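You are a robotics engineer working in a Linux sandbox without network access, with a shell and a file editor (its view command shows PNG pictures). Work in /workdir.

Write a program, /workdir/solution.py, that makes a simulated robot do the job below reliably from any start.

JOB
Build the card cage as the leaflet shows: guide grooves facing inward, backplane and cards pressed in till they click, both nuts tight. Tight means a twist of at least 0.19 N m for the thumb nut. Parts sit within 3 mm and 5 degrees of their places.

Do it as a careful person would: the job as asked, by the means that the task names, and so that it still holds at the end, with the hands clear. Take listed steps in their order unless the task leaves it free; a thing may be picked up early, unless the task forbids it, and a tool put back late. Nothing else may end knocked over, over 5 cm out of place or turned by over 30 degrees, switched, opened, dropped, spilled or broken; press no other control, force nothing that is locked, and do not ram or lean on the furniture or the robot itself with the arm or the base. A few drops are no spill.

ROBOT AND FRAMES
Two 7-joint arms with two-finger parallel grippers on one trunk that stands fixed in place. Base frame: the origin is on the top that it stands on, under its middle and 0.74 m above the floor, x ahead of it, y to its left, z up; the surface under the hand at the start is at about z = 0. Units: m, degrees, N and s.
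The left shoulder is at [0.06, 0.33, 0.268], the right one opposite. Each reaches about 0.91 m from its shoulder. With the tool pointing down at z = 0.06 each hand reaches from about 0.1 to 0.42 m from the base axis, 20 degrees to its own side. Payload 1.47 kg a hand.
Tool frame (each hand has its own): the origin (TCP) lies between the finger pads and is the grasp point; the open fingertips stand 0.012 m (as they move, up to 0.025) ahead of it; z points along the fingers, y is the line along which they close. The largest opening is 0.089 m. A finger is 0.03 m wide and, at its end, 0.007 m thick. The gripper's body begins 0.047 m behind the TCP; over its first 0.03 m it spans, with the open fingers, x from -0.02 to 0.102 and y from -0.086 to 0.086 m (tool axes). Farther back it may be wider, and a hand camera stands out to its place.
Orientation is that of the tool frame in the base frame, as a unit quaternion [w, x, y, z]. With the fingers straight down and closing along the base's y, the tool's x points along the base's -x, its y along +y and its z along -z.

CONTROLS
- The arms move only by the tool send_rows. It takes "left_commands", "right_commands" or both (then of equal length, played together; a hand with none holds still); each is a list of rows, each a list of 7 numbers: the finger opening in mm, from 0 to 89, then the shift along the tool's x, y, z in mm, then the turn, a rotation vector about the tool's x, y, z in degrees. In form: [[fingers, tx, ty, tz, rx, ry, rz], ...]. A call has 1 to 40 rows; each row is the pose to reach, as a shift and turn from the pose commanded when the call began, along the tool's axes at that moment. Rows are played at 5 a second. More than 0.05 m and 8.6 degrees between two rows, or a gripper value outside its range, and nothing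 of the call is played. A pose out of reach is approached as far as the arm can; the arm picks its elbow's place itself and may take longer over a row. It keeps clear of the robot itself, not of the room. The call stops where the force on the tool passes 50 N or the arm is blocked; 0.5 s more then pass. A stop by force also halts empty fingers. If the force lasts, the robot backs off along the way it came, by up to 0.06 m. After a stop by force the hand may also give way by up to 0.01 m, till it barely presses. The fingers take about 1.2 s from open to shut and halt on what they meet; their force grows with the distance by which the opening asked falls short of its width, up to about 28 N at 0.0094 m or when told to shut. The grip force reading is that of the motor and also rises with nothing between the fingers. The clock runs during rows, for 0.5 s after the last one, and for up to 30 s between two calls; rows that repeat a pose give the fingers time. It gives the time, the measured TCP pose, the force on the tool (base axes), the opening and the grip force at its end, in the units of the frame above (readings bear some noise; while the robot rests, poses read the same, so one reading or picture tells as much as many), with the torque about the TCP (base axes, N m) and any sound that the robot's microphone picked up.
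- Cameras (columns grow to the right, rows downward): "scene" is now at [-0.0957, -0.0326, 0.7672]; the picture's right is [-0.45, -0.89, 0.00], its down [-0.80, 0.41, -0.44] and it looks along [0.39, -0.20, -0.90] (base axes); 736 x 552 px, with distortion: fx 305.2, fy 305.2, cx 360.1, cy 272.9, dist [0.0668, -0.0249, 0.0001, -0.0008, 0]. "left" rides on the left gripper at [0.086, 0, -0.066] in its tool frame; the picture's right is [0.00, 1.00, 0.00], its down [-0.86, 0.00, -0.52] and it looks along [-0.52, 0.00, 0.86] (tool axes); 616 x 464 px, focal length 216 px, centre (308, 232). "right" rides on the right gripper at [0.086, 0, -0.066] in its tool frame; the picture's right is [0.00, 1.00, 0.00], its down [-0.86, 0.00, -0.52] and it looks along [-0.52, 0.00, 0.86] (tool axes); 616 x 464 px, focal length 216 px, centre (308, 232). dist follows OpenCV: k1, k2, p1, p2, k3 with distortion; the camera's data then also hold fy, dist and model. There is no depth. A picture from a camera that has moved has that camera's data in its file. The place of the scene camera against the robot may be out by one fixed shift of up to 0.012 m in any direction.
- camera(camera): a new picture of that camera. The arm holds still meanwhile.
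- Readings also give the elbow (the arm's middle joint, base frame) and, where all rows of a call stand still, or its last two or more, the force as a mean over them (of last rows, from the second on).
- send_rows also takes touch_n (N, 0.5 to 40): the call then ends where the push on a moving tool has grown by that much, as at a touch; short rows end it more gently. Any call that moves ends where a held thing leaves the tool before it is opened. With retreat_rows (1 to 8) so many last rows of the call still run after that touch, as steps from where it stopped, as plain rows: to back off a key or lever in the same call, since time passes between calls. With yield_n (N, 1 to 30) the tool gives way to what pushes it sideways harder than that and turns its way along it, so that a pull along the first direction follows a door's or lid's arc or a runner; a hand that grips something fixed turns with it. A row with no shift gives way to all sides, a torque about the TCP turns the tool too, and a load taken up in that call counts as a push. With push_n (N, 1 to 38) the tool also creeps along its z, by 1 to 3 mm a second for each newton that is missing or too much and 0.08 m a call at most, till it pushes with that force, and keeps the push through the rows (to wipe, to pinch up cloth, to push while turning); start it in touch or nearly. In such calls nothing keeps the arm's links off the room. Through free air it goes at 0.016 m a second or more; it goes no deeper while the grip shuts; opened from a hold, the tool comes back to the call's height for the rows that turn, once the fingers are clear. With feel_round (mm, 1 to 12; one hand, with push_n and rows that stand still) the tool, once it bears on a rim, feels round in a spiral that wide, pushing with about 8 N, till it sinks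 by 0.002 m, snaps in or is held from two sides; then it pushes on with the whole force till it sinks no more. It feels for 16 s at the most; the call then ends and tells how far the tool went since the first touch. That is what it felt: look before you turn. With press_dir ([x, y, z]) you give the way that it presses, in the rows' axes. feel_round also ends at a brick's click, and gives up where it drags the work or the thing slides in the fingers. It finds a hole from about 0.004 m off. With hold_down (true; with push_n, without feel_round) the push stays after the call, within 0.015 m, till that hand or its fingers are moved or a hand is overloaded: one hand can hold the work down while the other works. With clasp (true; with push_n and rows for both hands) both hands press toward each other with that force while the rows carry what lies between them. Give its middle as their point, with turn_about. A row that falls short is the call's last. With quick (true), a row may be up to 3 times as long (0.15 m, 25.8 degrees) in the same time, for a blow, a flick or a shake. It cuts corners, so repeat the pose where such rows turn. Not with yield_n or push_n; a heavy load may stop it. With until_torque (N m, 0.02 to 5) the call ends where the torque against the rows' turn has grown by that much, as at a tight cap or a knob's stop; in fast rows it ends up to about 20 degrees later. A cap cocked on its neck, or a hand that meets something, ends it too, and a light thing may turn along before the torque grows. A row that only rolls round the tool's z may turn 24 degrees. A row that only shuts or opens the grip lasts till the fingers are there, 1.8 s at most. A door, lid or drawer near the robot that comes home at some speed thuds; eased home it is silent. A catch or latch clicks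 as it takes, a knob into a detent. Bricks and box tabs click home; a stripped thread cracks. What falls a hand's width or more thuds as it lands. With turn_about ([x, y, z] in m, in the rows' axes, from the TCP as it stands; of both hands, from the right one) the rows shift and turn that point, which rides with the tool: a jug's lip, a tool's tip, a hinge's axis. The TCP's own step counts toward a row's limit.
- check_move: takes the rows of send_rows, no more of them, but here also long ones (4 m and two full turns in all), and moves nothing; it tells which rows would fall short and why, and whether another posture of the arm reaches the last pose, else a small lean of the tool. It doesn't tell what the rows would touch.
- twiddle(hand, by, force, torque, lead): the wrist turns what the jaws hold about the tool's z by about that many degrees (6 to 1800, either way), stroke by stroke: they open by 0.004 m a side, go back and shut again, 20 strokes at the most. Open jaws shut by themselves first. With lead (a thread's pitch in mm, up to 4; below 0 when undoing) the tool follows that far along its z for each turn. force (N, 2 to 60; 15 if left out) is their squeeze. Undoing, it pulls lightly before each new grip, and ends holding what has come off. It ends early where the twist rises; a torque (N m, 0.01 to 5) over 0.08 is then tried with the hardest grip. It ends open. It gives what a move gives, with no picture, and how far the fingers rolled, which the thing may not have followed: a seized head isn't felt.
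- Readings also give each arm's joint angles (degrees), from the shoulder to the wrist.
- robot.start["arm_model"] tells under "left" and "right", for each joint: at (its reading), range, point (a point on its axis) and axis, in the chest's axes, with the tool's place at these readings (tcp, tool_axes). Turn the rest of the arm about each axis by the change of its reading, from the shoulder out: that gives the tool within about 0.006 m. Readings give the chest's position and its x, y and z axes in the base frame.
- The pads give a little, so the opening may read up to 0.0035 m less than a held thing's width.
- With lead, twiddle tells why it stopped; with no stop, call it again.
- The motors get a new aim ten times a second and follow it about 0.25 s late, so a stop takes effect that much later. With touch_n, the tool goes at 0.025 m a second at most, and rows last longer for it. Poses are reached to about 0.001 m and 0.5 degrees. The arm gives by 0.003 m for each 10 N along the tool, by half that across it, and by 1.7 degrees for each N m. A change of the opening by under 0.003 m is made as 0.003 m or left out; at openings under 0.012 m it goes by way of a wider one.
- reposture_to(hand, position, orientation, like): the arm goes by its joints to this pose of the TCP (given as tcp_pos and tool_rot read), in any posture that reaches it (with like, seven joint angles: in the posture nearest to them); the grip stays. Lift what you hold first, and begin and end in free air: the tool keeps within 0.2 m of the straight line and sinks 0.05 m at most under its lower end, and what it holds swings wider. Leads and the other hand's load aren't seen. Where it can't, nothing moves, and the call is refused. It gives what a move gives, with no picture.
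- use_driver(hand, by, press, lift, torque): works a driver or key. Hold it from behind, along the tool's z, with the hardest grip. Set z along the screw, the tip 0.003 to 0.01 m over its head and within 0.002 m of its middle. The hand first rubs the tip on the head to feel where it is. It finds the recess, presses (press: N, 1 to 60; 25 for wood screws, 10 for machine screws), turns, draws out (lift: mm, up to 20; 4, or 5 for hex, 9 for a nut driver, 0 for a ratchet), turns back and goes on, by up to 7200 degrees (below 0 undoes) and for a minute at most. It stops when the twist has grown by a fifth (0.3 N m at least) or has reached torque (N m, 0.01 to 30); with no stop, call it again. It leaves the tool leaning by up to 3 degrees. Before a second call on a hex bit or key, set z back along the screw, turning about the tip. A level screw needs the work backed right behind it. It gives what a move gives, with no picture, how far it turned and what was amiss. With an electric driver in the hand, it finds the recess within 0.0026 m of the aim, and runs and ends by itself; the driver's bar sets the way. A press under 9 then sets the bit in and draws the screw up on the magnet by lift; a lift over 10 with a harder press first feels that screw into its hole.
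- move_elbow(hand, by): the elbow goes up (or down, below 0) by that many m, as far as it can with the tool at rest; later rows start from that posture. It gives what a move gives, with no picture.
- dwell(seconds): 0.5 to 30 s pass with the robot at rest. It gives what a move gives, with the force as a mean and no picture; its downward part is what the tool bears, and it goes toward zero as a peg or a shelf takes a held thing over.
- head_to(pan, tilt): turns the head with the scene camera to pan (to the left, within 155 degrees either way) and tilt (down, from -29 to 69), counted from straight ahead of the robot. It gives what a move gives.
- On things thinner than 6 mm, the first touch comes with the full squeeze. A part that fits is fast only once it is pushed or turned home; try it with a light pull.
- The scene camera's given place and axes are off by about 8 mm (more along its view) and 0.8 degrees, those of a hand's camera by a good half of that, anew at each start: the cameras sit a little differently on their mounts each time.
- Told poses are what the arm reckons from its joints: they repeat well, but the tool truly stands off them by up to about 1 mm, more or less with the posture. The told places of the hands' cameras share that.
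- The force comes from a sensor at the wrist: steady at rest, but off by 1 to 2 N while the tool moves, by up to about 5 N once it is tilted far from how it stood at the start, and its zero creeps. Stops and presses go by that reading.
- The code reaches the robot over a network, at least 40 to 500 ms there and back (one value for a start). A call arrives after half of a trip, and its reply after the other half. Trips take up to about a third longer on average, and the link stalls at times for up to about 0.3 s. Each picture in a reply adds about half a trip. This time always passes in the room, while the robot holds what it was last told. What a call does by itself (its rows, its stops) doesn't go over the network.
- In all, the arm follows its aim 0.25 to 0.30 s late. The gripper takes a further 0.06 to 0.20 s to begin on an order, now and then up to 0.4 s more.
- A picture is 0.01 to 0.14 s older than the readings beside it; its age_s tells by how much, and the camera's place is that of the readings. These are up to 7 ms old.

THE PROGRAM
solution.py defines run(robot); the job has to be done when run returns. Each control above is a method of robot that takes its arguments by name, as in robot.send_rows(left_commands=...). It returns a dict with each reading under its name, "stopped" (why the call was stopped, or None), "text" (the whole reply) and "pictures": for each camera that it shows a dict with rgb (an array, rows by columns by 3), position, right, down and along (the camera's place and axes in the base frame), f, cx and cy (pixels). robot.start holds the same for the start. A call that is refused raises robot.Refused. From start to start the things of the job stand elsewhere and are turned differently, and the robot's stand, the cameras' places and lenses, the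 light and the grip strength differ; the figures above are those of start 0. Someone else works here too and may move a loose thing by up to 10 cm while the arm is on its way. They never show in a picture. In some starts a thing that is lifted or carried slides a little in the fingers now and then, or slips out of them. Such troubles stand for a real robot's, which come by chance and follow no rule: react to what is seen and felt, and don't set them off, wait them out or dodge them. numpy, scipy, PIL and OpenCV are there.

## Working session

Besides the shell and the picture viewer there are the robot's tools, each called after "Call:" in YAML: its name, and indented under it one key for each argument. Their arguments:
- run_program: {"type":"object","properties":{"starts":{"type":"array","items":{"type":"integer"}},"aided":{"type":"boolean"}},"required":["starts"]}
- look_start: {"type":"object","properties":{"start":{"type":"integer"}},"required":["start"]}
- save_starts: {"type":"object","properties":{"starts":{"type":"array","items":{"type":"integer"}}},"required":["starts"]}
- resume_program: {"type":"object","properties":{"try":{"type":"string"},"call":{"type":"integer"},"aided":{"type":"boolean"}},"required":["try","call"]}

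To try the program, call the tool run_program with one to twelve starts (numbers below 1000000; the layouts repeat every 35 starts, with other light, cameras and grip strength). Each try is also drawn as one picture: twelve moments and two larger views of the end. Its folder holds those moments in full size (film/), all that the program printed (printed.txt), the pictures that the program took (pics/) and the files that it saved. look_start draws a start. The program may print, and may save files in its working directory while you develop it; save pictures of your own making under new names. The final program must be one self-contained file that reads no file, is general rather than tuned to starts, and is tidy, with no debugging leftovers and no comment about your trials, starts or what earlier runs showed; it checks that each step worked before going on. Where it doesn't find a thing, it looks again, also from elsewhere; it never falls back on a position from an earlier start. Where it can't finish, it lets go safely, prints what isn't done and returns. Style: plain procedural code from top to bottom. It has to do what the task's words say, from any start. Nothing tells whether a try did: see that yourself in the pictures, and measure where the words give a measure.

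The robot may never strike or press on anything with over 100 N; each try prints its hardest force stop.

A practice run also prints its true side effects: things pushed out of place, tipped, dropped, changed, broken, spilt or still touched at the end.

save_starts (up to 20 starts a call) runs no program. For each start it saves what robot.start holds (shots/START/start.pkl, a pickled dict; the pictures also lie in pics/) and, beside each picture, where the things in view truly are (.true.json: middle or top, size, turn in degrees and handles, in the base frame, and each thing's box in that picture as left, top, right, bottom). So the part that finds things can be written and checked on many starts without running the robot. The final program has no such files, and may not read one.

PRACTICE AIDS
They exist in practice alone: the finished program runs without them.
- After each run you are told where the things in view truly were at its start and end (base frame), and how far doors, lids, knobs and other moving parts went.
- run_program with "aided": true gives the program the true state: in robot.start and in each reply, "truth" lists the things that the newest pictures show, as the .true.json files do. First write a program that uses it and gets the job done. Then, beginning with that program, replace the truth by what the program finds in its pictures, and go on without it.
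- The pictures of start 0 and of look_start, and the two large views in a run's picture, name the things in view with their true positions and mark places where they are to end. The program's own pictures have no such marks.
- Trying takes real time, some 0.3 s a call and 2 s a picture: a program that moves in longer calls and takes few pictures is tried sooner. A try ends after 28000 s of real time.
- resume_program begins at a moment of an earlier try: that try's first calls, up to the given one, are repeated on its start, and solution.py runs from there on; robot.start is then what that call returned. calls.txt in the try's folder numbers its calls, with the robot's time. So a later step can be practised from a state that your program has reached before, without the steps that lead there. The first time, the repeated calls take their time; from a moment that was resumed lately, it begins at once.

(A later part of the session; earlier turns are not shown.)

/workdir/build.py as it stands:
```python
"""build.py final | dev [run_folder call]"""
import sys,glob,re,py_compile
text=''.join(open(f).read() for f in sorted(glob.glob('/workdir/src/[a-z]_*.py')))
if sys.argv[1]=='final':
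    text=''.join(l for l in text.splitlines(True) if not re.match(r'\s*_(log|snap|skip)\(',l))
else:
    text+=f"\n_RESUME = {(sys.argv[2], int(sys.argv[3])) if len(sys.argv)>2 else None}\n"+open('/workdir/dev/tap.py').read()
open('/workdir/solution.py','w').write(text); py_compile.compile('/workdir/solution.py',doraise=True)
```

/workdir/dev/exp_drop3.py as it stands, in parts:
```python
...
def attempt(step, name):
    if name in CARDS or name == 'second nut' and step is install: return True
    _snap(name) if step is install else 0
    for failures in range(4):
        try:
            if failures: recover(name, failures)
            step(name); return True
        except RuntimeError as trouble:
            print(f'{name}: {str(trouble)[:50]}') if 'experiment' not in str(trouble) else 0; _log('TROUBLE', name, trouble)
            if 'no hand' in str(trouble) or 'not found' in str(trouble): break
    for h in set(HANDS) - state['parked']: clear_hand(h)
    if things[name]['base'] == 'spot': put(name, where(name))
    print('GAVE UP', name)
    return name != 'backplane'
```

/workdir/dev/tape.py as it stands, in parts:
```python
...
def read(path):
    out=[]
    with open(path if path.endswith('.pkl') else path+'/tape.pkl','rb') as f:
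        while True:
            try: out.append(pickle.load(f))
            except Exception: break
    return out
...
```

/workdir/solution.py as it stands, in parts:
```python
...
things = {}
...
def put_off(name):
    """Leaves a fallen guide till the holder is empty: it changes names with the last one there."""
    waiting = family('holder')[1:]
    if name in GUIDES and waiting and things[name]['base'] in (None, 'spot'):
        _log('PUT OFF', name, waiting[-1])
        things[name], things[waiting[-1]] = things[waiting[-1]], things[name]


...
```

```bash
cd /workdir && cat src/j_*.py; cat dev/tap.py
```

```text
# ---------------------------------------------------------------- the steps of the job
# For each kind of part: how far above its seat it meets the cage; below which height it is caught and may be
# pushed on; how far above the seat it is let down to; and below which height it counts as in.

FITS = {'backplane': (14.5, 10, -1, 4), 'guide': (19.5, 20, -2.5, 8), 'card': (67, 63.5, -1, 9),
        'bar': (25, 21.5, 13.5, 17.5), 'nut': (13, 16, 3, 10)}
CLICKING = ('backplane', 'card')
THREAD = 6.5  # how far above its seat a nut lies before it is turned
NUDGES = ((0, 0), (0, 0), (0, 1), (0, -1), (1, 0), (-1, 0), (1.3, 1.3), (-1.3, -1.3), (1.3, -1.3), (-1.3, 1.3))


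def has_hold(hand):
    return -3.5 < gap_of(hand) - state['way']['width'] < 2.5


def check_hold(hand):
    if not has_hold(hand):
        raise RuntimeError(f'the {hand} hand has no proper hold')


def tool_for(hand, T):
    """The pose of the tool that brings its load to this pose."""
    return T @ inv(things[load_of(hand)]['pose'])


def choose_way(name, aside):
    """Plans how to bring the part to its seat or, if it lies badly or is to go aside, to a better spot first."""
    goals, lift = [where('cage') @ T for T in seats(name)], max(FITS[kind(name)][2], 0)
    may_stand = things[name]['base'] in (None, 'spot') and name not in CARDS
    way = {'cost': np.inf} if may_stand and (aside or not is_upright(name)) else plan(name, goals, lift)
    if may_stand and way['cost'] > 80:
        way = min(way, plan_relay(name, goals, lift), key=lambda choice: choice['cost'])
    if way['cost'] == np.inf and not is_upright(name):
        way = plan_turn(name, goals)
    if way['cost'] == np.inf:
        raise RuntimeError(f'no hand can bring the {name} to its seat')
    _log('PLAN', name, way['hand'], round(way['cost']), twist(way['grip']), bearing(way['hand'], way['start']), bearing(way['hand'], way['goal']), way.get('relay', ''))
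    state['way'] = {**way, 'seat': inv(where('cage')) @ way['goal']}
    put(name, way['start'], things[name]['base'])
    return way['hand'], way['grip'], way['width']


def fetch(name, aside):
    """Comes down on the part from above, grips it and lifts it."""
    base = things[name]['base']
    for _ in range(4):
        hand, grip, width = choose_way(name, aside)
        things[name]['tried'].append((hand, state['way']['number']))
        go(hand, raised(where(name) @ grip, hand_blocks(width + CLEARANCE)))
        if base or is_in_place(name, look(hand)):
            break
    hover = top_of(name) + 12 - carry(where(name) @ grip, [(x, 0, fingertip(width)) for x in (-15, 15)])[:, 2].min()
    move(hand, raised(where(name) @ grip, hand_blocks(width + CLEARANCE)), gap=width + CLEARANCE)
    move(hand, moved(where(name) @ grip, (0, 0, hover)), rests=1)
    view = look(hand)
    if refit(base or name, view, 3) < SURE or (base and refit_rider(name, view, (0.5, 0.5, 0.3, 0.3, 0.3, 0.5)) < SURE):
        raise RuntimeError(f'the {name} is not where it was')
    T = where(name) @ grip
    if move(hand, moved(T, (0, 0, hover - 4)), T, rests=1, touch_n=5):
        if where(hand)[2, 3] > T[2, 3] + 2:
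            raise RuntimeError(f'the fingers met something at the {name}')
        move(hand, moved(aim_of(hand), (0, 0, 1.2)))
    x, _, z, _, tip, _ = twist(inv(where(hand)) @ T)
    move(hand, gap=0)
    check_hold(hand)
    gripped = pose(x, 0, z, 0, tip, 0) @ inv(grip)
    things[name].update(base=hand, pose=gripped, gripped=gripped, origin=(base, things[name]['pose']))
    rise(hand)
    check_hold(hand)


def let_go(hand, base, T):
    """Opens the fingers and draws them up from the part, which then stands at this pose on the base."""
    move(hand, gap=state['way']['width'] + CLEARANCE)
    things[load_of(hand)].update(base=base, pose=T)
    move(hand, moved(aim_of(hand), (0, 0, 6)), moved(aim_of(hand), (0, 0, 34)), rests=1)


def set_down(hand, base, T):
    """Lowers the load to this pose on the base, outside the cage."""
    go(hand, raised(tool_for(hand, where(base) @ T), loaded_hand(hand)))
    check_hold(hand)
    refit_load(hand, look(hand))
    goal = tool_for(hand, where(base) @ T)
    move(hand, raised(goal, loaded_hand(hand), 100 if base else 30))
    move(hand, moved(goal, (0, 0, -1)), touch_n=8)
    let_go(hand, base, T)
    rise(hand)


def way_in(hand, name, goal):
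    """The tool's poses by which its load goes in; a card goes one corner first, leaning as suits the arm."""
    entry, _, depth, _ = FITS[kind(name)]
    if kind(name) != 'card':
        return [tool_for(hand, goal @ pose(z=z)) for z in (entry + 5, depth)]
    steps = ((-1.6, 5, 5), (-1.6, -3, 5), (0.9, -3, 5), (0.9, -4, 2.5), (0.9, -6, 0), (0, -10, 0), (0, depth - entry, 0))
    ways = [[tool_for(hand, goal @ pose(0, side * (50 + y), entry + 9 + z, -side * tilt) @ pose(0, -50 * side, -9))
             for y, z, tilt in steps] for side in (1, -1)]
    return min(ways, key=lambda way: strain(hand, way[1], 13, obstacles(name)))


def let_in(hand, name, seat, high_view):
    """Lines the part up over its seat and lets it down, trying a little to the sides where it catches."""
    entry, caught, depth, inside = FITS[kind(name)]
    for nudge in NUDGES:
        move(hand, tool_for(hand, where('cage') @ seat @ pose(z=entry + 11)), rests=2)
        view = look(hand)
        if refit('cage', view, 1.5) < 0.45 and refit('cage', view, 5) < SURE:
            raise RuntimeError('the cage is not where it was')
        check_hold(hand)
        refit_load(hand, view, [high_view])
        state['tare'] = sensed(hand, 'wrist_force')
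        goal = where('cage') @ seat @ pose(*nudge)
        move(hand, *way_in(hand, name, goal), touch_n=3.5)
        for push in (6, 9):
            height = (inv(goal) @ where(name))[2, 3]
            if depth + 5 < height < caught:
                _log('   push on', name, twist(inv(goal) @ where(name)))
                move(hand, moved(aim_of(hand), (0, 0, depth - height)), touch_n=push)
        _log('   let in', name, nudge, twist(inv(goal) @ where(name)))
        if (inv(goal) @ where(name))[2, 3] < inside:
            return
        move(hand, moved(aim_of(hand), (0, 0, 4)), *[tool_for(hand, goal @ pose(z=entry + z)) for z in (11, 50)], rests=1)
        high_view = look(hand)
    raise RuntimeError(f'the {name} does not go in')


def press(hand, name):
    """Pushes the part down ever harder, giving way sideways, till it clicks."""
    start = aim_of(hand)
    for push in (10, 18, 24, 29, 34, 38, 42):
        if state['clicks'] == 0:
            x, y, z = sensed(hand, 'wrist_force') - state['tare']
            move(hand, moved(aim_of(hand), (0.15 * x, 0.15 * y, (z - push) / 2.7)), rests=2)
            _log('   press', push, twist(inv(where('cage') @ state['way']['seat']) @ where(name)))
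    move(hand, moved(start, where(hand)[:3, 3] - start[:3, 3]))
    if state['clicks'] == 0:
        raise RuntimeError(f'the {name} does not click')


def is_seated(name, view):
    """Whether the picture shows the part at its pose in the cage, and no higher."""
    T = things[name]['pose']
    refit('cage', view, 1.5)
    refit_slide(name, [view], where(name), ((3, 0), (8, 0)))
    match = refit_rider(name, view, (1, 1, 1, 0.7, 0.7, 0.7))
    found, things[name]['pose'] = things[name]['pose'], T
    return match > 0.33 and is_near(T, found, 3.5, 4)


def place(hand, name):
    """Carries the load to the cage and puts it into its seat."""
    seat = state['way']['seat']
    for _ in range(4):
        go(hand, raised(tool_for(hand, where('cage') @ seat), loaded_hand(hand)))
        check_hold(hand)
        view = look(hand)
        if is_in_place('cage', view):
            break
    refit_load(hand, view)
    move(hand, raised(tool_for(hand, where('cage') @ seat), loaded_hand(hand)))
    state['clicks'] = 0
    let_in(hand, name, seat, view)
    if kind(name) in CLICKING:
        press(hand, name)
    let_go(hand, 'cage', seat @ pose(z=THREAD * (name in NUTS)))
    things[name]['seated'] = is_seated(name, look(hand)) or state['clicks'] > 0
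    recolour_cage()
    rise(hand)
    if not things[name]['seated']:
        raise RuntimeError(f'the {name} is not seen in its seat')


def make_room():
    """Drags the empty chassis a little, lifting it by a socket, if a stud stands too near an arm's column."""
    for _ in range(4):
        if (way := plan_shift()) is None:
            return
        hand, grip, shift = way
        _log('SHIFT', hand, twist(grip), shift)
        go(hand, raised(where('cage') @ grip, hand_blocks(32)))
        if not is_in_place('cage', look(hand)):
            continue
        move(hand, moved(where('cage') @ grip, (0, 0, 120)), gap=32, rests=2)
        if refit('cage', look(hand), 3) > SURE:
            T = where('cage') @ grip
            if not move(hand, moved(T, (0, 0, 20)), T, touch_n=5):
                move(hand, gap=0)
                drag = [moved(T, share * (shift + 6 * unit(shift)) + (0, 0, 6)) for share in np.linspace(0, 1, 22)]
                move(hand, moved(T, (0, 0, 3)), drag[0], *drag, moved(T, shift + 3 * unit(shift) + (0, 0, 1)), rests=2)
                put('cage', moved(where('cage'), 0.9 * shift))
                move(hand, gap=32)
        rise(hand)
        is_in_place('cage', look(hand))


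def plan_twist(name):
    """The hand and pose from which the nut can be turned through a whole stroke."""
    room, (x, y, z) = obstacles(name), where(name)[:3, 3]
    choices = []
    for hand in HANDS:
        for roll in range(-160, 11, 10):
            T = downward(x, y, z + 3 + fingertip(25), bearing(hand, where(name))[1] + 180 - roll)
            cost = max(strain(hand, T @ pose(rz=turn), 39, room) for turn in range(0, 151, 30))
            choices.append((cost + 10 * (hand in state['parked']), hand, T))
    return min(choices, key=lambda choice: choice[0])


def tighten(name):
    """Turns the nut down till the twist rises."""
    cost, hand, T = plan_twist(name)
    _log('TWIST', name, hand, cost, bearing(hand, T))
    if cost == np.inf:
        raise RuntimeError(f'no hand can turn the {name}')
    grip = inv(where(name)) @ T
    go(hand, raised(T, hand_blocks(39)))
    move(hand, moved(T, (0, 0, 30)), gap=39, rests=2)
    if refit('cage', look(hand), 3) < SURE:
        raise RuntimeError('the cage is not where it was')
    T = where(name) @ grip
    if move(hand, moved(T, (0, 0, 24)), T, touch_n=5):
        raise RuntimeError(f'the fingers met something at the {name}')
    for _ in range(4):
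        start = sensed(hand, 'joint angles')[6]
        stop = use('twiddle', hand=hand, by=1800, lead=1.0, torque=0.28)
        state['aim'][hand] = reading(hand)
        things[name]['pose'][2, 3] += (where(hand) @ inv(grip))[2, 3] - where(name)[2, 3]
        _log('   nut height', things[name]['pose'][2, 3])
        if stop:
            break
        back = (start - sensed(hand, 'joint angles')[6]) * MIRROR[hand][6]
        move(hand, aim_of(hand) @ pose(rz=back / 2), aim_of(hand) @ pose(rz=back), gap=39, turn=20)
        move(hand, where(name) @ grip)
    move(hand, gap=39)
    rise(hand)
    view = look(hand)
    refit('cage', view, 3)
    refit_rider(name, view, (0.3, 0.3, 2.5, 0, 0, 0))
    if 'torque' not in stop or things[name]['pose'][2, 3] > seats(name)[0][2, 3] + 2.5:
        raise RuntimeError(f'the {name} is not down and tight')


def recover(name, failures):
    """Frees the working hand after a step has gone amiss, and finds out where the part is."""
    hand = next(hand for hand in HANDS if hand not in state['parked'])
    move(hand, rests=4)
    if load_of(hand) and has_hold(hand):
        rise(hand)
        if failures % 2 == 0:
            set_down(hand, *things[name]['origin'])
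        return
    near, seat = where(name if is_known(name) else 'cage'), seats(name)[0] @ pose(z=THREAD * (name in NUTS))
    places = [(things[name]['base'], things[name]['pose'])]
    if load_of(hand) or not is_known(name):
        _log('LOST', name, twist(where(name)))
        places = [things[name]['origin'], ('cage', seat)]
        put(name, NOWHERE)
    move(hand, gap=min(max(gap_of(hand) + 8, 26), 89))
    rise(hand)
    if not things[name]['seated']:
        locate(name, [place for place in places if place[0] not in (None, 'spot')], near)
        if kind(name) not in CLICKING and is_near(where('cage') @ seat, where(name), 3, 3):
            things[name].update(base='cage', pose=seat, seated=True)
            recolour_cage()


def roll_bar():
    """Rolls the bar from its narrow side onto its broad one."""
    cost, hand, (start, end) = plan_roll()
    _log('ROLL', hand, cost)
    if cost == np.inf:
        raise RuntimeError('no hand can get at the bar')
    go(hand, raised(start, hand_blocks(0)))
    move(hand, gap=0)
    move(hand, moved(start, (0, 0, 15)))
    move(hand, start, end, touch_n=8)
    rise(hand)
    move(hand, gap=39)
    search('bar', where('spot'))


def advance(name, aside=False):
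    """Takes the part to its seat, or to a spot where it lies better; one that may have toppled is looked over first."""
    if things[name]['base'] is None and (name in GUIDES or not is_upright(name)):
        search(name, where(name if is_known(name) else 'holder'))
    if name == 'bar' and is_lying(name):
        roll_bar()
        return
    if things[name]['base'] not in HANDS:
        fetch(name, aside)
    if 'relay' in state['way']:
        set_down(things[name]['base'], None, state['way']['goal'])
    else:
        place(things[name]['base'], name)


def set_aside(name):
    """Moves a loose part from where the filled cage would hem it in, if there is a way."""
    goals = [where('cage') @ T for T in seats(name)]
    while things[name]['base'] in HANDS or (is_upright(name) and is_hemmed_in(name)
                                            and plan_relay(name, goals, 0)['cost'] < np.inf):
        advance(name, aside=True)


def install(name):
    """The leaflet's step for this part."""
    if name == 'backplane' and things[name]['base'] not in (*HANDS, 'cage'):
        make_room()
    for _ in range(6):
        if not things[name]['seated']:
            advance(name)
    if not things[name]['seated']:
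        raise RuntimeError(f'the {name} keeps lying badly')
    if name in NUTS:
        tighten(name)


def put_off(name):
    """Leaves a fallen guide till the holder is empty: it changes names with the last one there."""
    waiting = family('holder')[1:]
    if name in GUIDES and waiting and things[name]['base'] in (None, 'spot'):
        _log('PUT OFF', name, waiting[-1])
        things[name], things[waiting[-1]] = things[waiting[-1]], things[name]


def attempt(step, name):
    """Does the step, anew where it goes amiss; tells whether it got done."""
    _snap(name) if step is install else _log('==== aside', name)
    for failures in range(7):
        try:
            if failures:
                recover(name, failures)
            step(name)
            return True
        except RuntimeError as trouble:
            print(f'{name}: {trouble}')
            _log('TROUBLE', name, trouble)
            put_off(name)
    return False


def begin(robot):
    """Raises the hands and finds the things; tells whether all are found."""
    state.update(robot=robot, clicks=0, parked=set(), tool={}, offsets={hand: [] for hand in HANDS},
                 chance=np.random.default_rng(0))
    note_reply(robot.start)
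    state.update(aim={hand: reading(hand) for hand in HANDS}, gap={hand: 89 for hand in HANDS})
    for _ in range(3):
        try:
            for hand in HANDS:
                move(hand, moved(aim_of(hand), (0, 0, max(HIGH - aim_of(hand)[2, 3], 0))))
            survey()
            return True
        except RuntimeError as trouble:
            print(f'looking round: {trouble}')
            _log('TROUBLE survey', trouble)
    return False


def clear_hand(hand):
    """Puts back what the hand still holds, or else lays it down where it is, and takes the hand up."""
    if load_of(hand) and has_hold(hand):
        try:
            set_down(hand, *things[load_of(hand)]['origin'])
        except RuntimeError:
            move(hand, moved(aim_of(hand), (0, 0, -aim_of(hand)[2, 3])), touch_n=5)
    move(hand, gap=min(max(gap_of(hand) + 8, 26), 89))
    rise(hand)
    move(hand, moved(aim_of(hand), (0, 0, np.clip(HIGH - aim_of(hand)[2, 3], 0, 100))))


def run(robot):
    to_do = [(install, 'backplane'), *[(set_aside, name) for name in ('bar', *NUTS)],
             *[(install, name) for name in (*GUIDES, *CARDS, 'bar', *NUTS)]]
    if begin(robot):
        _skip(to_do)
        while to_do and attempt(*to_do[0]):
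            to_do.pop(0)
    for hand in set(HANDS) - state['parked']:
        try:
            clear_hand(hand)
        except RuntimeError as trouble:
            print(f'{hand} hand: {trouble}')
    print('not done: ' + ', '.join(name for step, name in to_do if step is install) if to_do else 'the cage is built')


# ================================================================ development tap (not part of the final program)
import pickle as _pickle, re as _re, traceback as _tb, time as _time
np.set_printoptions(precision=2, suppress=True, linewidth=200)
_LOG = open('log.txt', 'w'); _D = {'truth': None}
def _log(*a):
    _LOG.write(' '.join(str(tuple(round(float(v), 1) for v in x)) if isinstance(x, tuple) and all(np.isscalar(v) and not isinstance(v, str) for v in x) else str(x) for x in a) + '\n'); _LOG.flush()
def _strip(r):
    d = {k: v for k, v in r.items() if k != 'pictures'}
    d['pictures'] = {c: {**{k: v for k, v in p.items() if k != 'rgb'}, 'png': cv2.imencode('.png', p['rgb'])[1]} for c, p in (r.get('pictures') or {}).items() if c != 'scene'}
    return d
def _error(name):
    tr = _D['truth']
    if not tr: return ''
    tr = tr['things'] if isinstance(tr, dict) else tr
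    k = 'cage' if name == 'cage' else None if name in ('rack', 'holder', 'spot') else kind(name)
    if k is None: return ''
    label, z = {'cage': ('cage chassis', 64), 'guide': ('card guide', 44), 'backplane': ('backplane', 7.5), 'card': (name, 48.5), 'bar': ('hold-down bar', 6), 'nut': ('thumb nut', 7)}[k]
    T = where(name); c = carry(T, (0, 0, z)); ts = [t for t in tr if t['name'] == label]
    if not ts: return '(unseen)'
    t = min(ts, key=lambda t: np.linalg.norm(np.array(t['centre']) * 1000 - c))
    return f"TRUE-EST {((np.array(t['centre']) * 1000 - c) @ T[:3, :3]).round(1)} yaw {wrap(t['yaw'] + 90 * (k == 'bar') - yaw_of(T)):.1f} tilt {t.get('tilt')}"
def _snap(label):
    _log(f'==== {label} at call {state["robot"].n}')
    _pickle.dump(({k: v for k, v in state.items() if k not in ('robot', 'reply')}, {n: {k: v for k, v in t.items() if k != 'shape'} for n, t in things.items()}), open(f'snap_{state["robot"].n}.pkl', 'wb'))
def _skip(to_do):
    while _RESUME and (things[to_do[0][1]]['seated'] or to_do[0][0] is set_aside and things[GUIDES[0]]['seated']): to_do.pop(0)
class _Tap:
    def __init__(self, robot):
        self._r = robot; self.start = robot.start; self.Refused = robot.Refused; self.n = _RESUME[1] if _RESUME else 0
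        self.f = open('tape.pkl', 'wb'); _pickle.dump(('start', {}, _strip(robot.start)), self.f)
    def __getattr__(self, name):
        def f(**a):
            try:
                r = getattr(self._r, name)(**a)
            except self.Refused as e:
                _pickle.dump((name, a, str(e)), self.f); self.f.flush(); _log(f'  [{self.n}] {name} REFUSED', e); raise
            self.n += 1
            if r.get('truth') is not None and name == 'camera': _D['truth'] = r['truth']
            d = _strip(r)
            if name == 'camera': d['world'] = {n: (t['base'], t['pose'].copy()) for n, t in things.items()}, dict(state.get('mount', {}))
            _pickle.dump((name, a, d), self.f); self.f.flush()
            h = a.get('hand') or a.get('camera') or ('left' if 'left_commands' in a else 'right')
            if h + '_tcp_pos' in r and name != 'check_move':
                x = ' | '.join(l for l in r['text'].split('\n') if not _re.match(r'(time_s|left_|right_|chest|head pan|left joints|right joints|stops so)', l))
                o = {k: v for k, v in a.items() if k in ('touch_n', 'by', 'torque', 'until_torque', 'push_n')}
                _log(f"  [{self.n}] {r['time_s']:.0f}s {name[:4]} {h[0]} {o or ''} p={np.array(r[h + '_tcp_pos']) * 1000} F={r[h + '_wrist_force']} M={r[h + '_moment']} g={r[h + '_finger_gap'] * 1000:.1f} {('STOP ' + r['stopped'][:90]) if r['stopped'] else ''} {x[:170] if not r['stopped'] else x.replace(r['stopped'], '')[:170]}")
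            else:
                _log(f'  [{self.n}] {name} {h}', r['text'][:200] if name == 'check_move' else '')
            return r
        return f
_run = run
def _resumed(robot):
    st, th = _pickle.load(open(f'/workdir/runs/{_RESUME[0]}/snap_{_RESUME[1]}.pkl', 'rb'))
    list_things(); state.update(st, robot=robot)
    for n, t in th.items(): things.setdefault(n, {}).update(t)
    reply = robot.start if 'left_tcp_pos' in robot.start else robot.dwell(seconds=0.5)
    note_reply(reply); state.setdefault('chance', np.random.default_rng(0)); state.setdefault('home', where('cage')[:3, 3])
    if things['backplane']['seated']: recolour_cage()
    return True
def run(robot):
    t = _time.process_time()
    if _RESUME: globals()['begin'] = _resumed
    try:
        _run(_Tap(robot))
    except Exception:
        _log(_tb.format_exc()); print(_tb.format_exc()[-300:])
    _log('cpu', _time.process_time() - t)
```

```bash
cd /workdir && python3 - <<'E'
s=open('dev/exp_drop3.py').read()
s=s.replace("    for failures in range(4):","    for failures in range(5):")
s=s.replace("""            if 'no hand' in str(trouble) or 'not found' in str(trouble): break
""","""            before = things[name]; put_off(name)
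            if things[name] is before and ('no hand' in str(trouble) or 'not found' in str(trouble)): break
""")
open('dev/exp_drop4.py','w').write(s)
E
python3 build.py dev && cat dev/exp_drop4.py >> solution.py && python3 -m py_compile solution.py && tail -32 solution.py; cat dev/lg.sh; cat dev/sum.py
```

```text
    except Exception:
        _log(_tb.format_exc()); print(_tb.format_exc()[-300:])
    _log('cpu', _time.process_time() - t)


# ---- experiment: the robot's hand is opened early in transit, as a stand-in for a slip
_DROPS = {'guide 1': 0, 'guide 3': 0, 'guide 5': 0, 'guide 8': 0, 'bar': 0, 'first nut': 0}
_place = place
def place(hand, name):
    if name not in _DROPS:
        return _place(hand, name)
    _DROPS.pop(name); rng = np.random.default_rng(len(_DROPS) + int(state['home'][0]) + int(abs(state['home'][1])))
    U = aim_of(hand); d = where('cage')[:3, 3] - U[:3, 3]; d[2] = 0; d = unit(d) * rng.uniform(8, 25); k0 = rng.integers(0, 4)
    rows = [[0.0 if k < k0 else state['way']['width'] + 20, *twist(inv(U) @ moved(U, d * (k + 1)) @ pose(rz=rng.uniform(3, 4) * (k + 1))).tolist()] for k in range(k0 + 3)]
    use('send_rows', **{hand + '_commands': rows}); state['aim'][hand] = reading(hand); state['gap'][hand] = rows[-1][0]
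    _log('DROPPED', name, U[:2, 3], d * k0)
    raise RuntimeError('dropped for the experiment')
def attempt(step, name):
    if name in CARDS or name == 'second nut' and step is install: return True
    _snap(name) if step is install else 0
    for failures in range(5):
        try:
            if failures: recover(name, failures)
            step(name); return True
        except RuntimeError as trouble:
            print(f'{name}: {str(trouble)[:50]}') if 'experiment' not in str(trouble) else 0; _log('TROUBLE', name, trouble)
            before = things[name]; put_off(name)
            if things[name] is before and ('no hand' in str(trouble) or 'not found' in str(trouble)): break
    for h in set(HANDS) - state['parked']: clear_hand(h)
    if things[name]['base'] == 'spot': put(name, where(name))
    print('GAVE UP', name)
    return name != 'backplane'
#!/bin/bash
# lg.sh run 'from label' nlines [all]
if [ -z "$4" ]; then grep -v '^  \[' runs/$1/log.txt | grep -v ' cand '; else cat runs/$1/log.txt; fi | grep -A"$3" -m1 "==== $2" | cut -c1-${W:-165}
import sys,glob,re
for d in sorted(glob.glob(f'/workdir/runs/{sys.argv[1]}_start*'),key=lambda d:int(d.split('start')[-1])):
    s=int(d.split('start')[-1]); L=open(d+'/log.txt').read().split('\n') if glob.glob(d+'/log.txt') else []
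    P=[l for l in open(d+'/printed.txt').read().split('\n') if l]
    part='survey'; ev=[]; fmax=0; nud=0
    for l in L:
        if l.startswith('===='): part=l[5:].split(' at ')[0]
        if l.startswith('survey: missing') and "[]" not in l[:20]: ev.append(l[8:l.index('mounts')])
        if 'SLID' in l: ev.append(f'slid({part})')
        if l.startswith('SHIFT'): ev.append('shift')
        if 'REFUSED' in l: ev.append(f'refused({part})')
        if 'way round' in l and not l.endswith(' 0'): ev.append(f'clash{l.split()[-1]}({part})')
        if 'let in' in l and '(0.0, 0.0)' not in l: ev.append(f'nudge({part})')
        if l.startswith('PLAN') and l.strip().endswith('True'): ev.append(f'relay({part})')
    print(s,f'L{s%35}',' '.join(ev),'||',' | '.join(p[:90] for p in P))
```

Call:
run_program:
  starts: [33,1,4,23,31,12]
  aided: true

```text
start 33: the program ran to its end; ended at 1689 s after 751 calls; force stops 0; side effects: none; picture: runs/032_start33/film.png
truly, at the start (base frame, m): cage chassis middle [0.35, 0.204, 0.064], turned 125.0 degrees; card guide middle [0.349, 0.505, 0.048], turned 90.0 degrees; card guide middle [0.349, 0.465, 0.048], turned 90.0 degrees; card guide middle [0.349, 0.425, 0.048], turned 90.0 degrees; card guide middle [0.349, 0.385, 0.048], turned 90.0 degrees; card guide middle [0.401, 0.505, 0.048], turned -90.0 degrees; card guide middle [0.401, 0.465, 0.048], turned -90.0 degrees; card guide middle [0.401, 0.425, 0.048], turned -90.0 degrees; card guide middle [0.401, 0.385, 0.048], turned -90.0 degrees; hold-down bar middle [0.179, -0.199, 0.006], turned -23.0 degrees; backplane middle [0.348, 0.643, 0.008], turned 37.0 degrees; red card middle [0.345, -0.072, 0.053], turned -90.0 degrees; green card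 middle [0.345, 0.016, 0.053], turned -90.0 degrees; blue card middle [0.345, -0.116, 0.053], turned -90.0 degrees; yellow card middle [0.345, -0.028, 0.053], turned -90.0 degrees; thumb nut middle [0.084, 0.149, 0.007], turned 134.0 degrees
truly, at the end (base frame, m): cage chassis middle [0.35, 0.204, 0.064], turned 125.0 degrees; card guide middle [0.273, 0.223, 0.053], turned 125.0 degrees; card guide middle [0.355, 0.332, 0.017], turned 35.0 degrees; card guide middle [0.319, 0.157, 0.053], turned 125.0 degrees; card guide middle [0.404, 0.217, 0.053], turned -55.0 degrees; card guide middle [0.358, 0.283, 0.053], turned -55.0 degrees; card guide middle [0.381, 0.25, 0.053], turned -55.0 degrees; card guide middle [0.296, 0.19, 0.053], turned 125.0 degrees; card guide middle [0.342, 0.125, 0.053], turned 125.0 degrees; hold-down bar middle [0.326, 0.187, 0.109], turned -55.0 degrees; backplane middle [0.35, 0.204, 0.022], turned 125.0 degrees; red card middle [0.345, -0.072, 0.053], turned -90.0 degrees; green card middle [0.346, 0.014, 0.053], turned -90.0 degrees; blue card middle [0.345, -0.116, 0.053], turned -90.0 degrees; yellow card middle [0.345, -0.028, 0.053], turned -90.0 degrees; thumb nut middle [0.084, 0.149, 0.007], turned 134.0 degrees
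guide 1: no hand can bring the guide 1 to its seat
guide 3: no hand can bring the guide 3 to its seat
guide 7: no hand can bring the guide 7 to its seat
GAVE UP guide 7
the cage is built

start 1: the program ran to its end; ended at 1064 s after 552 calls; force stops 0; side effects: none; picture: runs/032_start1/film.png
truly, at the start (base frame, m): cage chassis middle [0.308, 0.248, 0.064], turned -6.0 degrees; card guide middle [0.349, 0.555, 0.048], turned 90.0 degrees; card guide middle [0.349, 0.515, 0.048], turned 90.0 degrees; card guide middle [0.349, 0.475, 0.048], turned 90.0 degrees; card guide middle [0.349, 0.435, 0.048], turned 90.0 degrees; card guide middle [0.401, 0.555, 0.048], turned -90.0 degrees; card guide middle [0.401, 0.515, 0.048], turned -90.0 degrees; card guide middle [0.401, 0.475, 0.048], turned -90.0 degrees; card guide middle [0.401, 0.435, 0.048], turned -90.0 degrees; hold-down bar middle [0.289, -0.246, 0.006], turned 179.0 degrees; backplane middle [0.17, 0.558, 0.008], turned -130.0 degrees; red card middle [0.345, -0.022, 0.053], turned -90.0 degrees; green card middle [0.345, 0.066, 0.053], turned -90.0 degrees; blue card middle [0.345, -0.066, 0.053], turned -90.0 degrees; yellow card middle [0.345, 0.022, 0.053], turned -90.0 degrees; thumb nut middle [0.111, 0.012, 0.007], turned 95.0 degrees
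truly, at the end (base frame, m): cage chassis middle [0.308, 0.248, 0.064], turned -6.0 degrees; card guide middle [0.373, 0.293, 0.053], turned -6.0 degrees; card guide middle [0.333, 0.298, 0.053], turned -6.0 degrees; card guide middle [0.294, 0.302, 0.053], turned -6.0 degrees; card guide middle [0.254, 0.306, 0.053], turned -6.0 degrees; card guide middle [0.416, 0.497, 0.011], turned 0.0 degrees; hold-down bar middle [0.311, 0.277, 0.109], turned 174.0 degrees; backplane middle [0.308, 0.248, 0.022], turned -6.0 degrees; red card middle [0.345, -0.022, 0.053], turned -90.0 degrees; green card middle [0.345, 0.066, 0.053], turned -90.0 degrees; blue card middle [0.345, -0.066, 0.053], turned -90.0 degrees; yellow card middle [0.345, 0.022, 0.053], turned -90.0 degrees; thumb nut middle [0.111, 0.012, 0.007], turned 95.0 degrees; thumb nut middle [0.097, 0.052, 0.007], turned -115.0 degrees
guide 5: no hand can bring the guide 5 to its seat
guide 5: stopped (left hand): the held thing left the tool;
guide 8: no hand can bring the guide 8 to its seat
GAVE UP guide 8
first nut: no hand can bring the first nut to its seat
GAVE UP first nut
the cage is built

start 4: the program ran to its end; ended at 1320 s after 600 calls; force stops 0; side effects: none; picture: runs/032_start4/film.png
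truly, at the start (base frame, m): cage chassis middle [0.315, 0.162, 0.064], turned -94.0 degrees; card guide middle [0.349, 0.455, 0.048], turned 90.0 degrees; card guide middle [0.349, 0.415, 0.048], turned 90.0 degrees; card guide middle [0.349, 0.375, 0.048], turned 90.0 degrees; card guide middle [0.349, 0.335, 0.048], turned 90.0 degrees; card guide middle [0.401, 0.455, 0.048], turned -90.0 degrees; card guide middle [0.401, 0.415, 0.048], turned -90.0 degrees; card guide middle [0.401, 0.375, 0.048], turned -90.0 degrees; card guide middle [0.401, 0.335, 0.048], turned -90.0 degrees; hold-down bar middle [0.113, -0.149, 0.006], turned 116.0 degrees; backplane middle [0.173, 0.223, 0.008], turned -94.0 degrees; red card middle [0.345, -0.122, 0.053], turned -90.0 degrees; green card middle [0.345, -0.034, 0.053], turned -90.0 degrees; blue card middle [0.345, -0.166, 0.053], turned -90.0 degrees; yellow card middle [0.345, -0.078, 0.053], turned -90.0 degrees; thumb nut middle [0.216, -0.221, 0.007], turned -103.0 degrees
truly, at the end (base frame, m): cage chassis middle [0.315, 0.162, 0.064], turned -94.0 degrees; card guide middle [0.363, 0.098, 0.053], turned -94.0 degrees; card guide middle [0.221, 0.0, 0.044], turned 90.0 degrees; card guide middle [0.368, 0.178, 0.053], turned -94.0 degrees; card guide middle [0.376, 0.404, 0.011], turned 6.0 degrees; card guide middle [0.259, 0.105, 0.053], turned 87.0 degrees; card guide middle [0.262, 0.145, 0.053], turned 86.0 degrees; card guide middle [0.366, 0.138, 0.053], turned -94.0 degrees; card guide middle [0.371, 0.217, 0.053], turned -94.0 degrees; hold-down bar middle [0.345, 0.159, 0.109], turned 86.0 degrees; backplane middle [0.315, 0.162, 0.022], turned -94.0 degrees; red card middle [0.345, -0.122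, 0.053], turned -90.0 degrees; green card middle [0.345, -0.034, 0.053], turned -90.0 degrees; blue card middle [0.345, -0.166, 0.053], turned -90.0 degrees; yellow card middle [0.345, -0.078, 0.053], turned -90.0 degrees; thumb nut middle [0.216, -0.221, 0.007], turned -103.0 degrees
guide 1: no hand can bring the guide 1 to its seat
guide 3: no hand can bring the guide 3 to its seat
guide 7: no hand can bring the guide 7 to its seat
GAVE UP guide 7
guide 8: no hand can bring the guide 8 to its seat
GAVE UP guide 8
first nut: no hand can bring the first nut to its seat
GAVE UP first nut
the cage is built

start 23: the program ran to its end; ended at 197 s after 96 calls; force stops 0; side effects: none; picture: runs/032_start23/film.png
truly, at the start (base frame, m): cage chassis middle [0.339, 0.024, 0.064], turned 16.0 degrees; card guide middle [0.349, 0.355, 0.048], turned 90.0 degrees; card guide middle [0.349, 0.315, 0.048], turned 90.0 degrees; card guide middle [0.349, 0.275, 0.048], turned 90.0 degrees; card guide middle [0.349, 0.235, 0.048], turned 90.0 degrees; card guide middle [0.401, 0.355, 0.048], turned -90.0 degrees; card guide middle [0.401, 0.315, 0.048], turned -90.0 degrees; card guide middle [0.401, 0.275, 0.048], turned -90.0 degrees; card guide middle [0.401, 0.235, 0.048], turned -90.0 degrees; hold-down bar middle [0.215, -0.234, 0.006], turned -85.0 degrees; backplane middle [0.077, 0.173, 0.008], turned -158.0 degrees; red card middle [0.345, -0.222, 0.053], turned -90.0 degrees; green card middle [0.345, -0.134, 0.053], turned -90.0 degrees; blue card middle [0.345, -0.266, 0.053], turned -90.0 degrees; yellow card middle [0.345, -0.178, 0.053], turned -90.0 degrees; thumb nut middle [0.504, -0.356, 0.007], turned 167.0 degrees
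truly, at the end (base frame, m): cage chassis middle [0.339, 0.024, 0.064], turned 16.0 degrees; card guide middle [0.349, 0.355, 0.048], turned 90.0 degrees; card guide middle [0.349, 0.315, 0.048], turned 90.0 degrees; card guide middle [0.349, 0.275, 0.048], turned 90.0 degrees; card guide middle [0.315, 0.133, 0.006], turned 154.0 degrees; card guide middle [0.401, 0.355, 0.048], turned -90.0 degrees; card guide middle [0.401, 0.315, 0.048], turned -90.0 degrees; card guide middle [0.401, 0.275, 0.048], turned -90.0 degrees; card guide middle [0.401, 0.235, 0.048], turned -90.0 degrees; hold-down bar middle [0.215, -0.234, 0.006], turned -85.0 degrees; backplane middle [0.339, 0.024, 0.022], turned 16.0 degrees; red card middle [0.345, -0.222, 0.053], turned -90.0 degrees; green card middle [0.345, -0.134, 0.053], turned -90.0 degrees; blue card middle [0.345, -0.266, 0.053], turned -90.0 degrees; yellow card middle [0.345, -0.178, 0.053], turned -90.0 degrees; thumb nut middle [0.504, -0.356, 0.007], turned 167.0 degrees
^^^^^^^
  File "solution.py", line 1362, in search
    finds += [(colour_match + match, where('spot'), things[name]['pose'])] * (match > 0.4)
             ~~~~~~~~~~~~~~~~~~~~~~~~~~~~~~~~~~~~~~~~~~~~~~~~~~~~~~~~~~~~~~^~~~~~~~~~~~~~~
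TypeError: can't multiply sequence by non-int of type 'numpy.bool'

start 31: the program ran to its end; ended at 1095 s after 572 calls; force stops 0; side effects: none; picture: runs/032_start31/film.png
truly, at the start (base frame, m): cage chassis middle [0.319, -0.413, 0.064], turned -85.0 degrees; card guide middle [0.208, 0.003, 0.048], turned 135.0 degrees; card guide middle [0.236, -0.025, 0.048], turned 135.0 degrees; card guide middle [0.264, -0.054, 0.048], turned 135.0 degrees; card guide middle [0.293, -0.082, 0.048], turned 135.0 degrees; card guide middle [0.245, 0.04, 0.048], turned -45.0 degrees; card guide middle [0.273, 0.011, 0.048], turned -45.0 degrees; card guide middle [0.301, -0.017, 0.048], turned -45.0 degrees; card guide middle [0.33, -0.045, 0.048], turned -45.0 degrees; hold-down bar middle [0.668, -0.61, 0.006], turned -36.0 degrees; backplane middle [0.178, -0.201, 0.008], turned -106.0 degrees; red card middle [0.613, -0.408, 0.053], turned -45.0 degrees; green card middle [0.551, -0.346, 0.053], turned -45.0 degrees; blue card middle [0.644, -0.439, 0.053], turned -45.0 degrees; yellow card middle [0.582, -0.377, 0.053], turned -45.0 degrees; thumb nut middle [0.521, -0.485, 0.007], turned 153.0 degrees
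truly, at the end (base frame, m): cage chassis middle [0.319, -0.413, 0.064], turned -85.0 degrees; card guide middle [0.376, -0.468, 0.053], turned -85.0 degrees; card guide middle [0.373, -0.428, 0.053], turned -85.0 degrees; card guide middle [0.369, -0.388, 0.053], turned -85.0 degrees; card guide middle [0.366, -0.349, 0.053], turned -85.0 degrees; card guide middle [0.244, 0.009, 0.011], turned -132.0 degrees; card guide middle [0.269, -0.438, 0.053], turned 95.0 degrees; card guide middle [0.305, -0.021, 0.048], turned -45.0 degrees; card guide middle [0.272, -0.477, 0.053], turned 95.0 degrees; hold-down bar middle [0.35, -0.411, 0.109], turned -85.0 degrees; backplane middle [0.319, -0.413, 0.022], turned -85.0 degrees; red card middle [0.613, -0.408, 0.053], turned -45.0 degrees; green card middle [0.551, -0.346, 0.053], turned -45.0 degrees; blue card middle [0.644, -0.439, 0.053], turned -45.0 degrees; yellow card middle [0.582, -0.377, 0.053], turned -45.0 degrees; thumb nut middle [0.34, -0.307, 0.122], turned -172.0 degrees
backplane: the backplane is not where it was
guide 5: the fingers met something at the guide 5
guide 7: the fingers met something at the guide 7
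guide 7: the fingers met something at the guide 7
guide 7: the fingers met something at the guide 7
guide 7: the guide 7 is not where it was
guide 7: the fingers met something at the guide 7
GAVE UP guide 7
guide 8: the fingers met something at the guide 8
guide 8: no hand can bring the guide 8 to its seat
GAVE UP guide 8
the cage is built

start 12: the program ran to its end; ended at 681 s after 403 calls; force stops 0; side effects: none; picture: runs/032_start12/film.png
truly, at the start (base frame, m): cage chassis middle [0.266, -0.124, 0.064], turned -17.0 degrees; card guide middle [0.349, 0.155, 0.048], turned 90.0 degrees; card guide middle [0.349, 0.115, 0.048], turned 90.0 degrees; card guide middle [0.349, 0.075, 0.048], turned 90.0 degrees; card guide middle [0.349, 0.035, 0.048], turned 90.0 degrees; card guide middle [0.401, 0.155, 0.048], turned -90.0 degrees; card guide middle [0.401, 0.115, 0.048], turned -90.0 degrees; card guide middle [0.401, 0.075, 0.048], turned -90.0 degrees; card guide middle [0.401, 0.035, 0.048], turned -90.0 degrees; hold-down bar middle [0.55, -0.584, 0.006], turned 72.0 degrees; backplane middle [0.173, 0.103, 0.008], turned 119.0 degrees; red card middle [0.345, -0.422, 0.053], turned -90.0 degrees; green card middle [0.345, -0.334, 0.053], turned -90.0 degrees; blue card middle [0.345, -0.466, 0.053], turned -90.0 degrees; yellow card middle [0.345, -0.378, 0.053], turned -90.0 degrees; thumb nut middle [0.199, -0.318, 0.007], turned 41.0 degrees
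truly, at the end (base frame, m): cage chassis middle [0.266, -0.124, 0.064], turned -17.0 degrees; card guide middle [0.339, -0.091, 0.053], turned -17.0 degrees; card guide middle [0.3, -0.08, 0.053], turned -17.0 degrees; card guide middle [0.262, -0.068, 0.053], turned -17.0 degrees; card guide middle [0.311, 0.049, 0.007], turned 14.0 degrees; card guide middle [0.308, -0.191, 0.053], turned 163.0 degrees; card guide middle [0.27, -0.179, 0.053], turned 163.0 degrees; card guide middle [0.232, -0.168, 0.053], turned 163.0 degrees; card guide middle [0.223, -0.057, 0.053], turned -17.0 degrees; hold-down bar middle [0.55, -0.584, 0.006], turned 72.0 degrees; backplane middle [0.266, -0.124, 0.022], turned -17.0 degrees; red card middle [0.345, -0.422, 0.053], turned -90.0 degrees; green card middle [0.345, -0.334, 0.053], turned -90.0 degrees; blue card middle [0.345, -0.466, 0.053], turned -90.0 degrees; yellow card middle [0.345, -0.378, 0.053], turned -90.0 degrees; thumb nut middle [0.199, -0.318, 0.007], turned 41.0 degrees
guide 1: no hand can bring the guide 1 to its seat
^^^^^^^
  File "solution.py", line 1362, in search
    finds += [(colour_match + match, where('spot'), things[name]['pose'])] * (match > 0.4)
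             ~~~~~~~~~~~~~~~~~~~~~~~~~~~~~~~~~~~~~~~~~~~~~~~~~~~~~~~~~~~~~~^~~~~~~~~~~~~~~
TypeError: can't multiply sequence by non-int of type 'numpy.bool'
```

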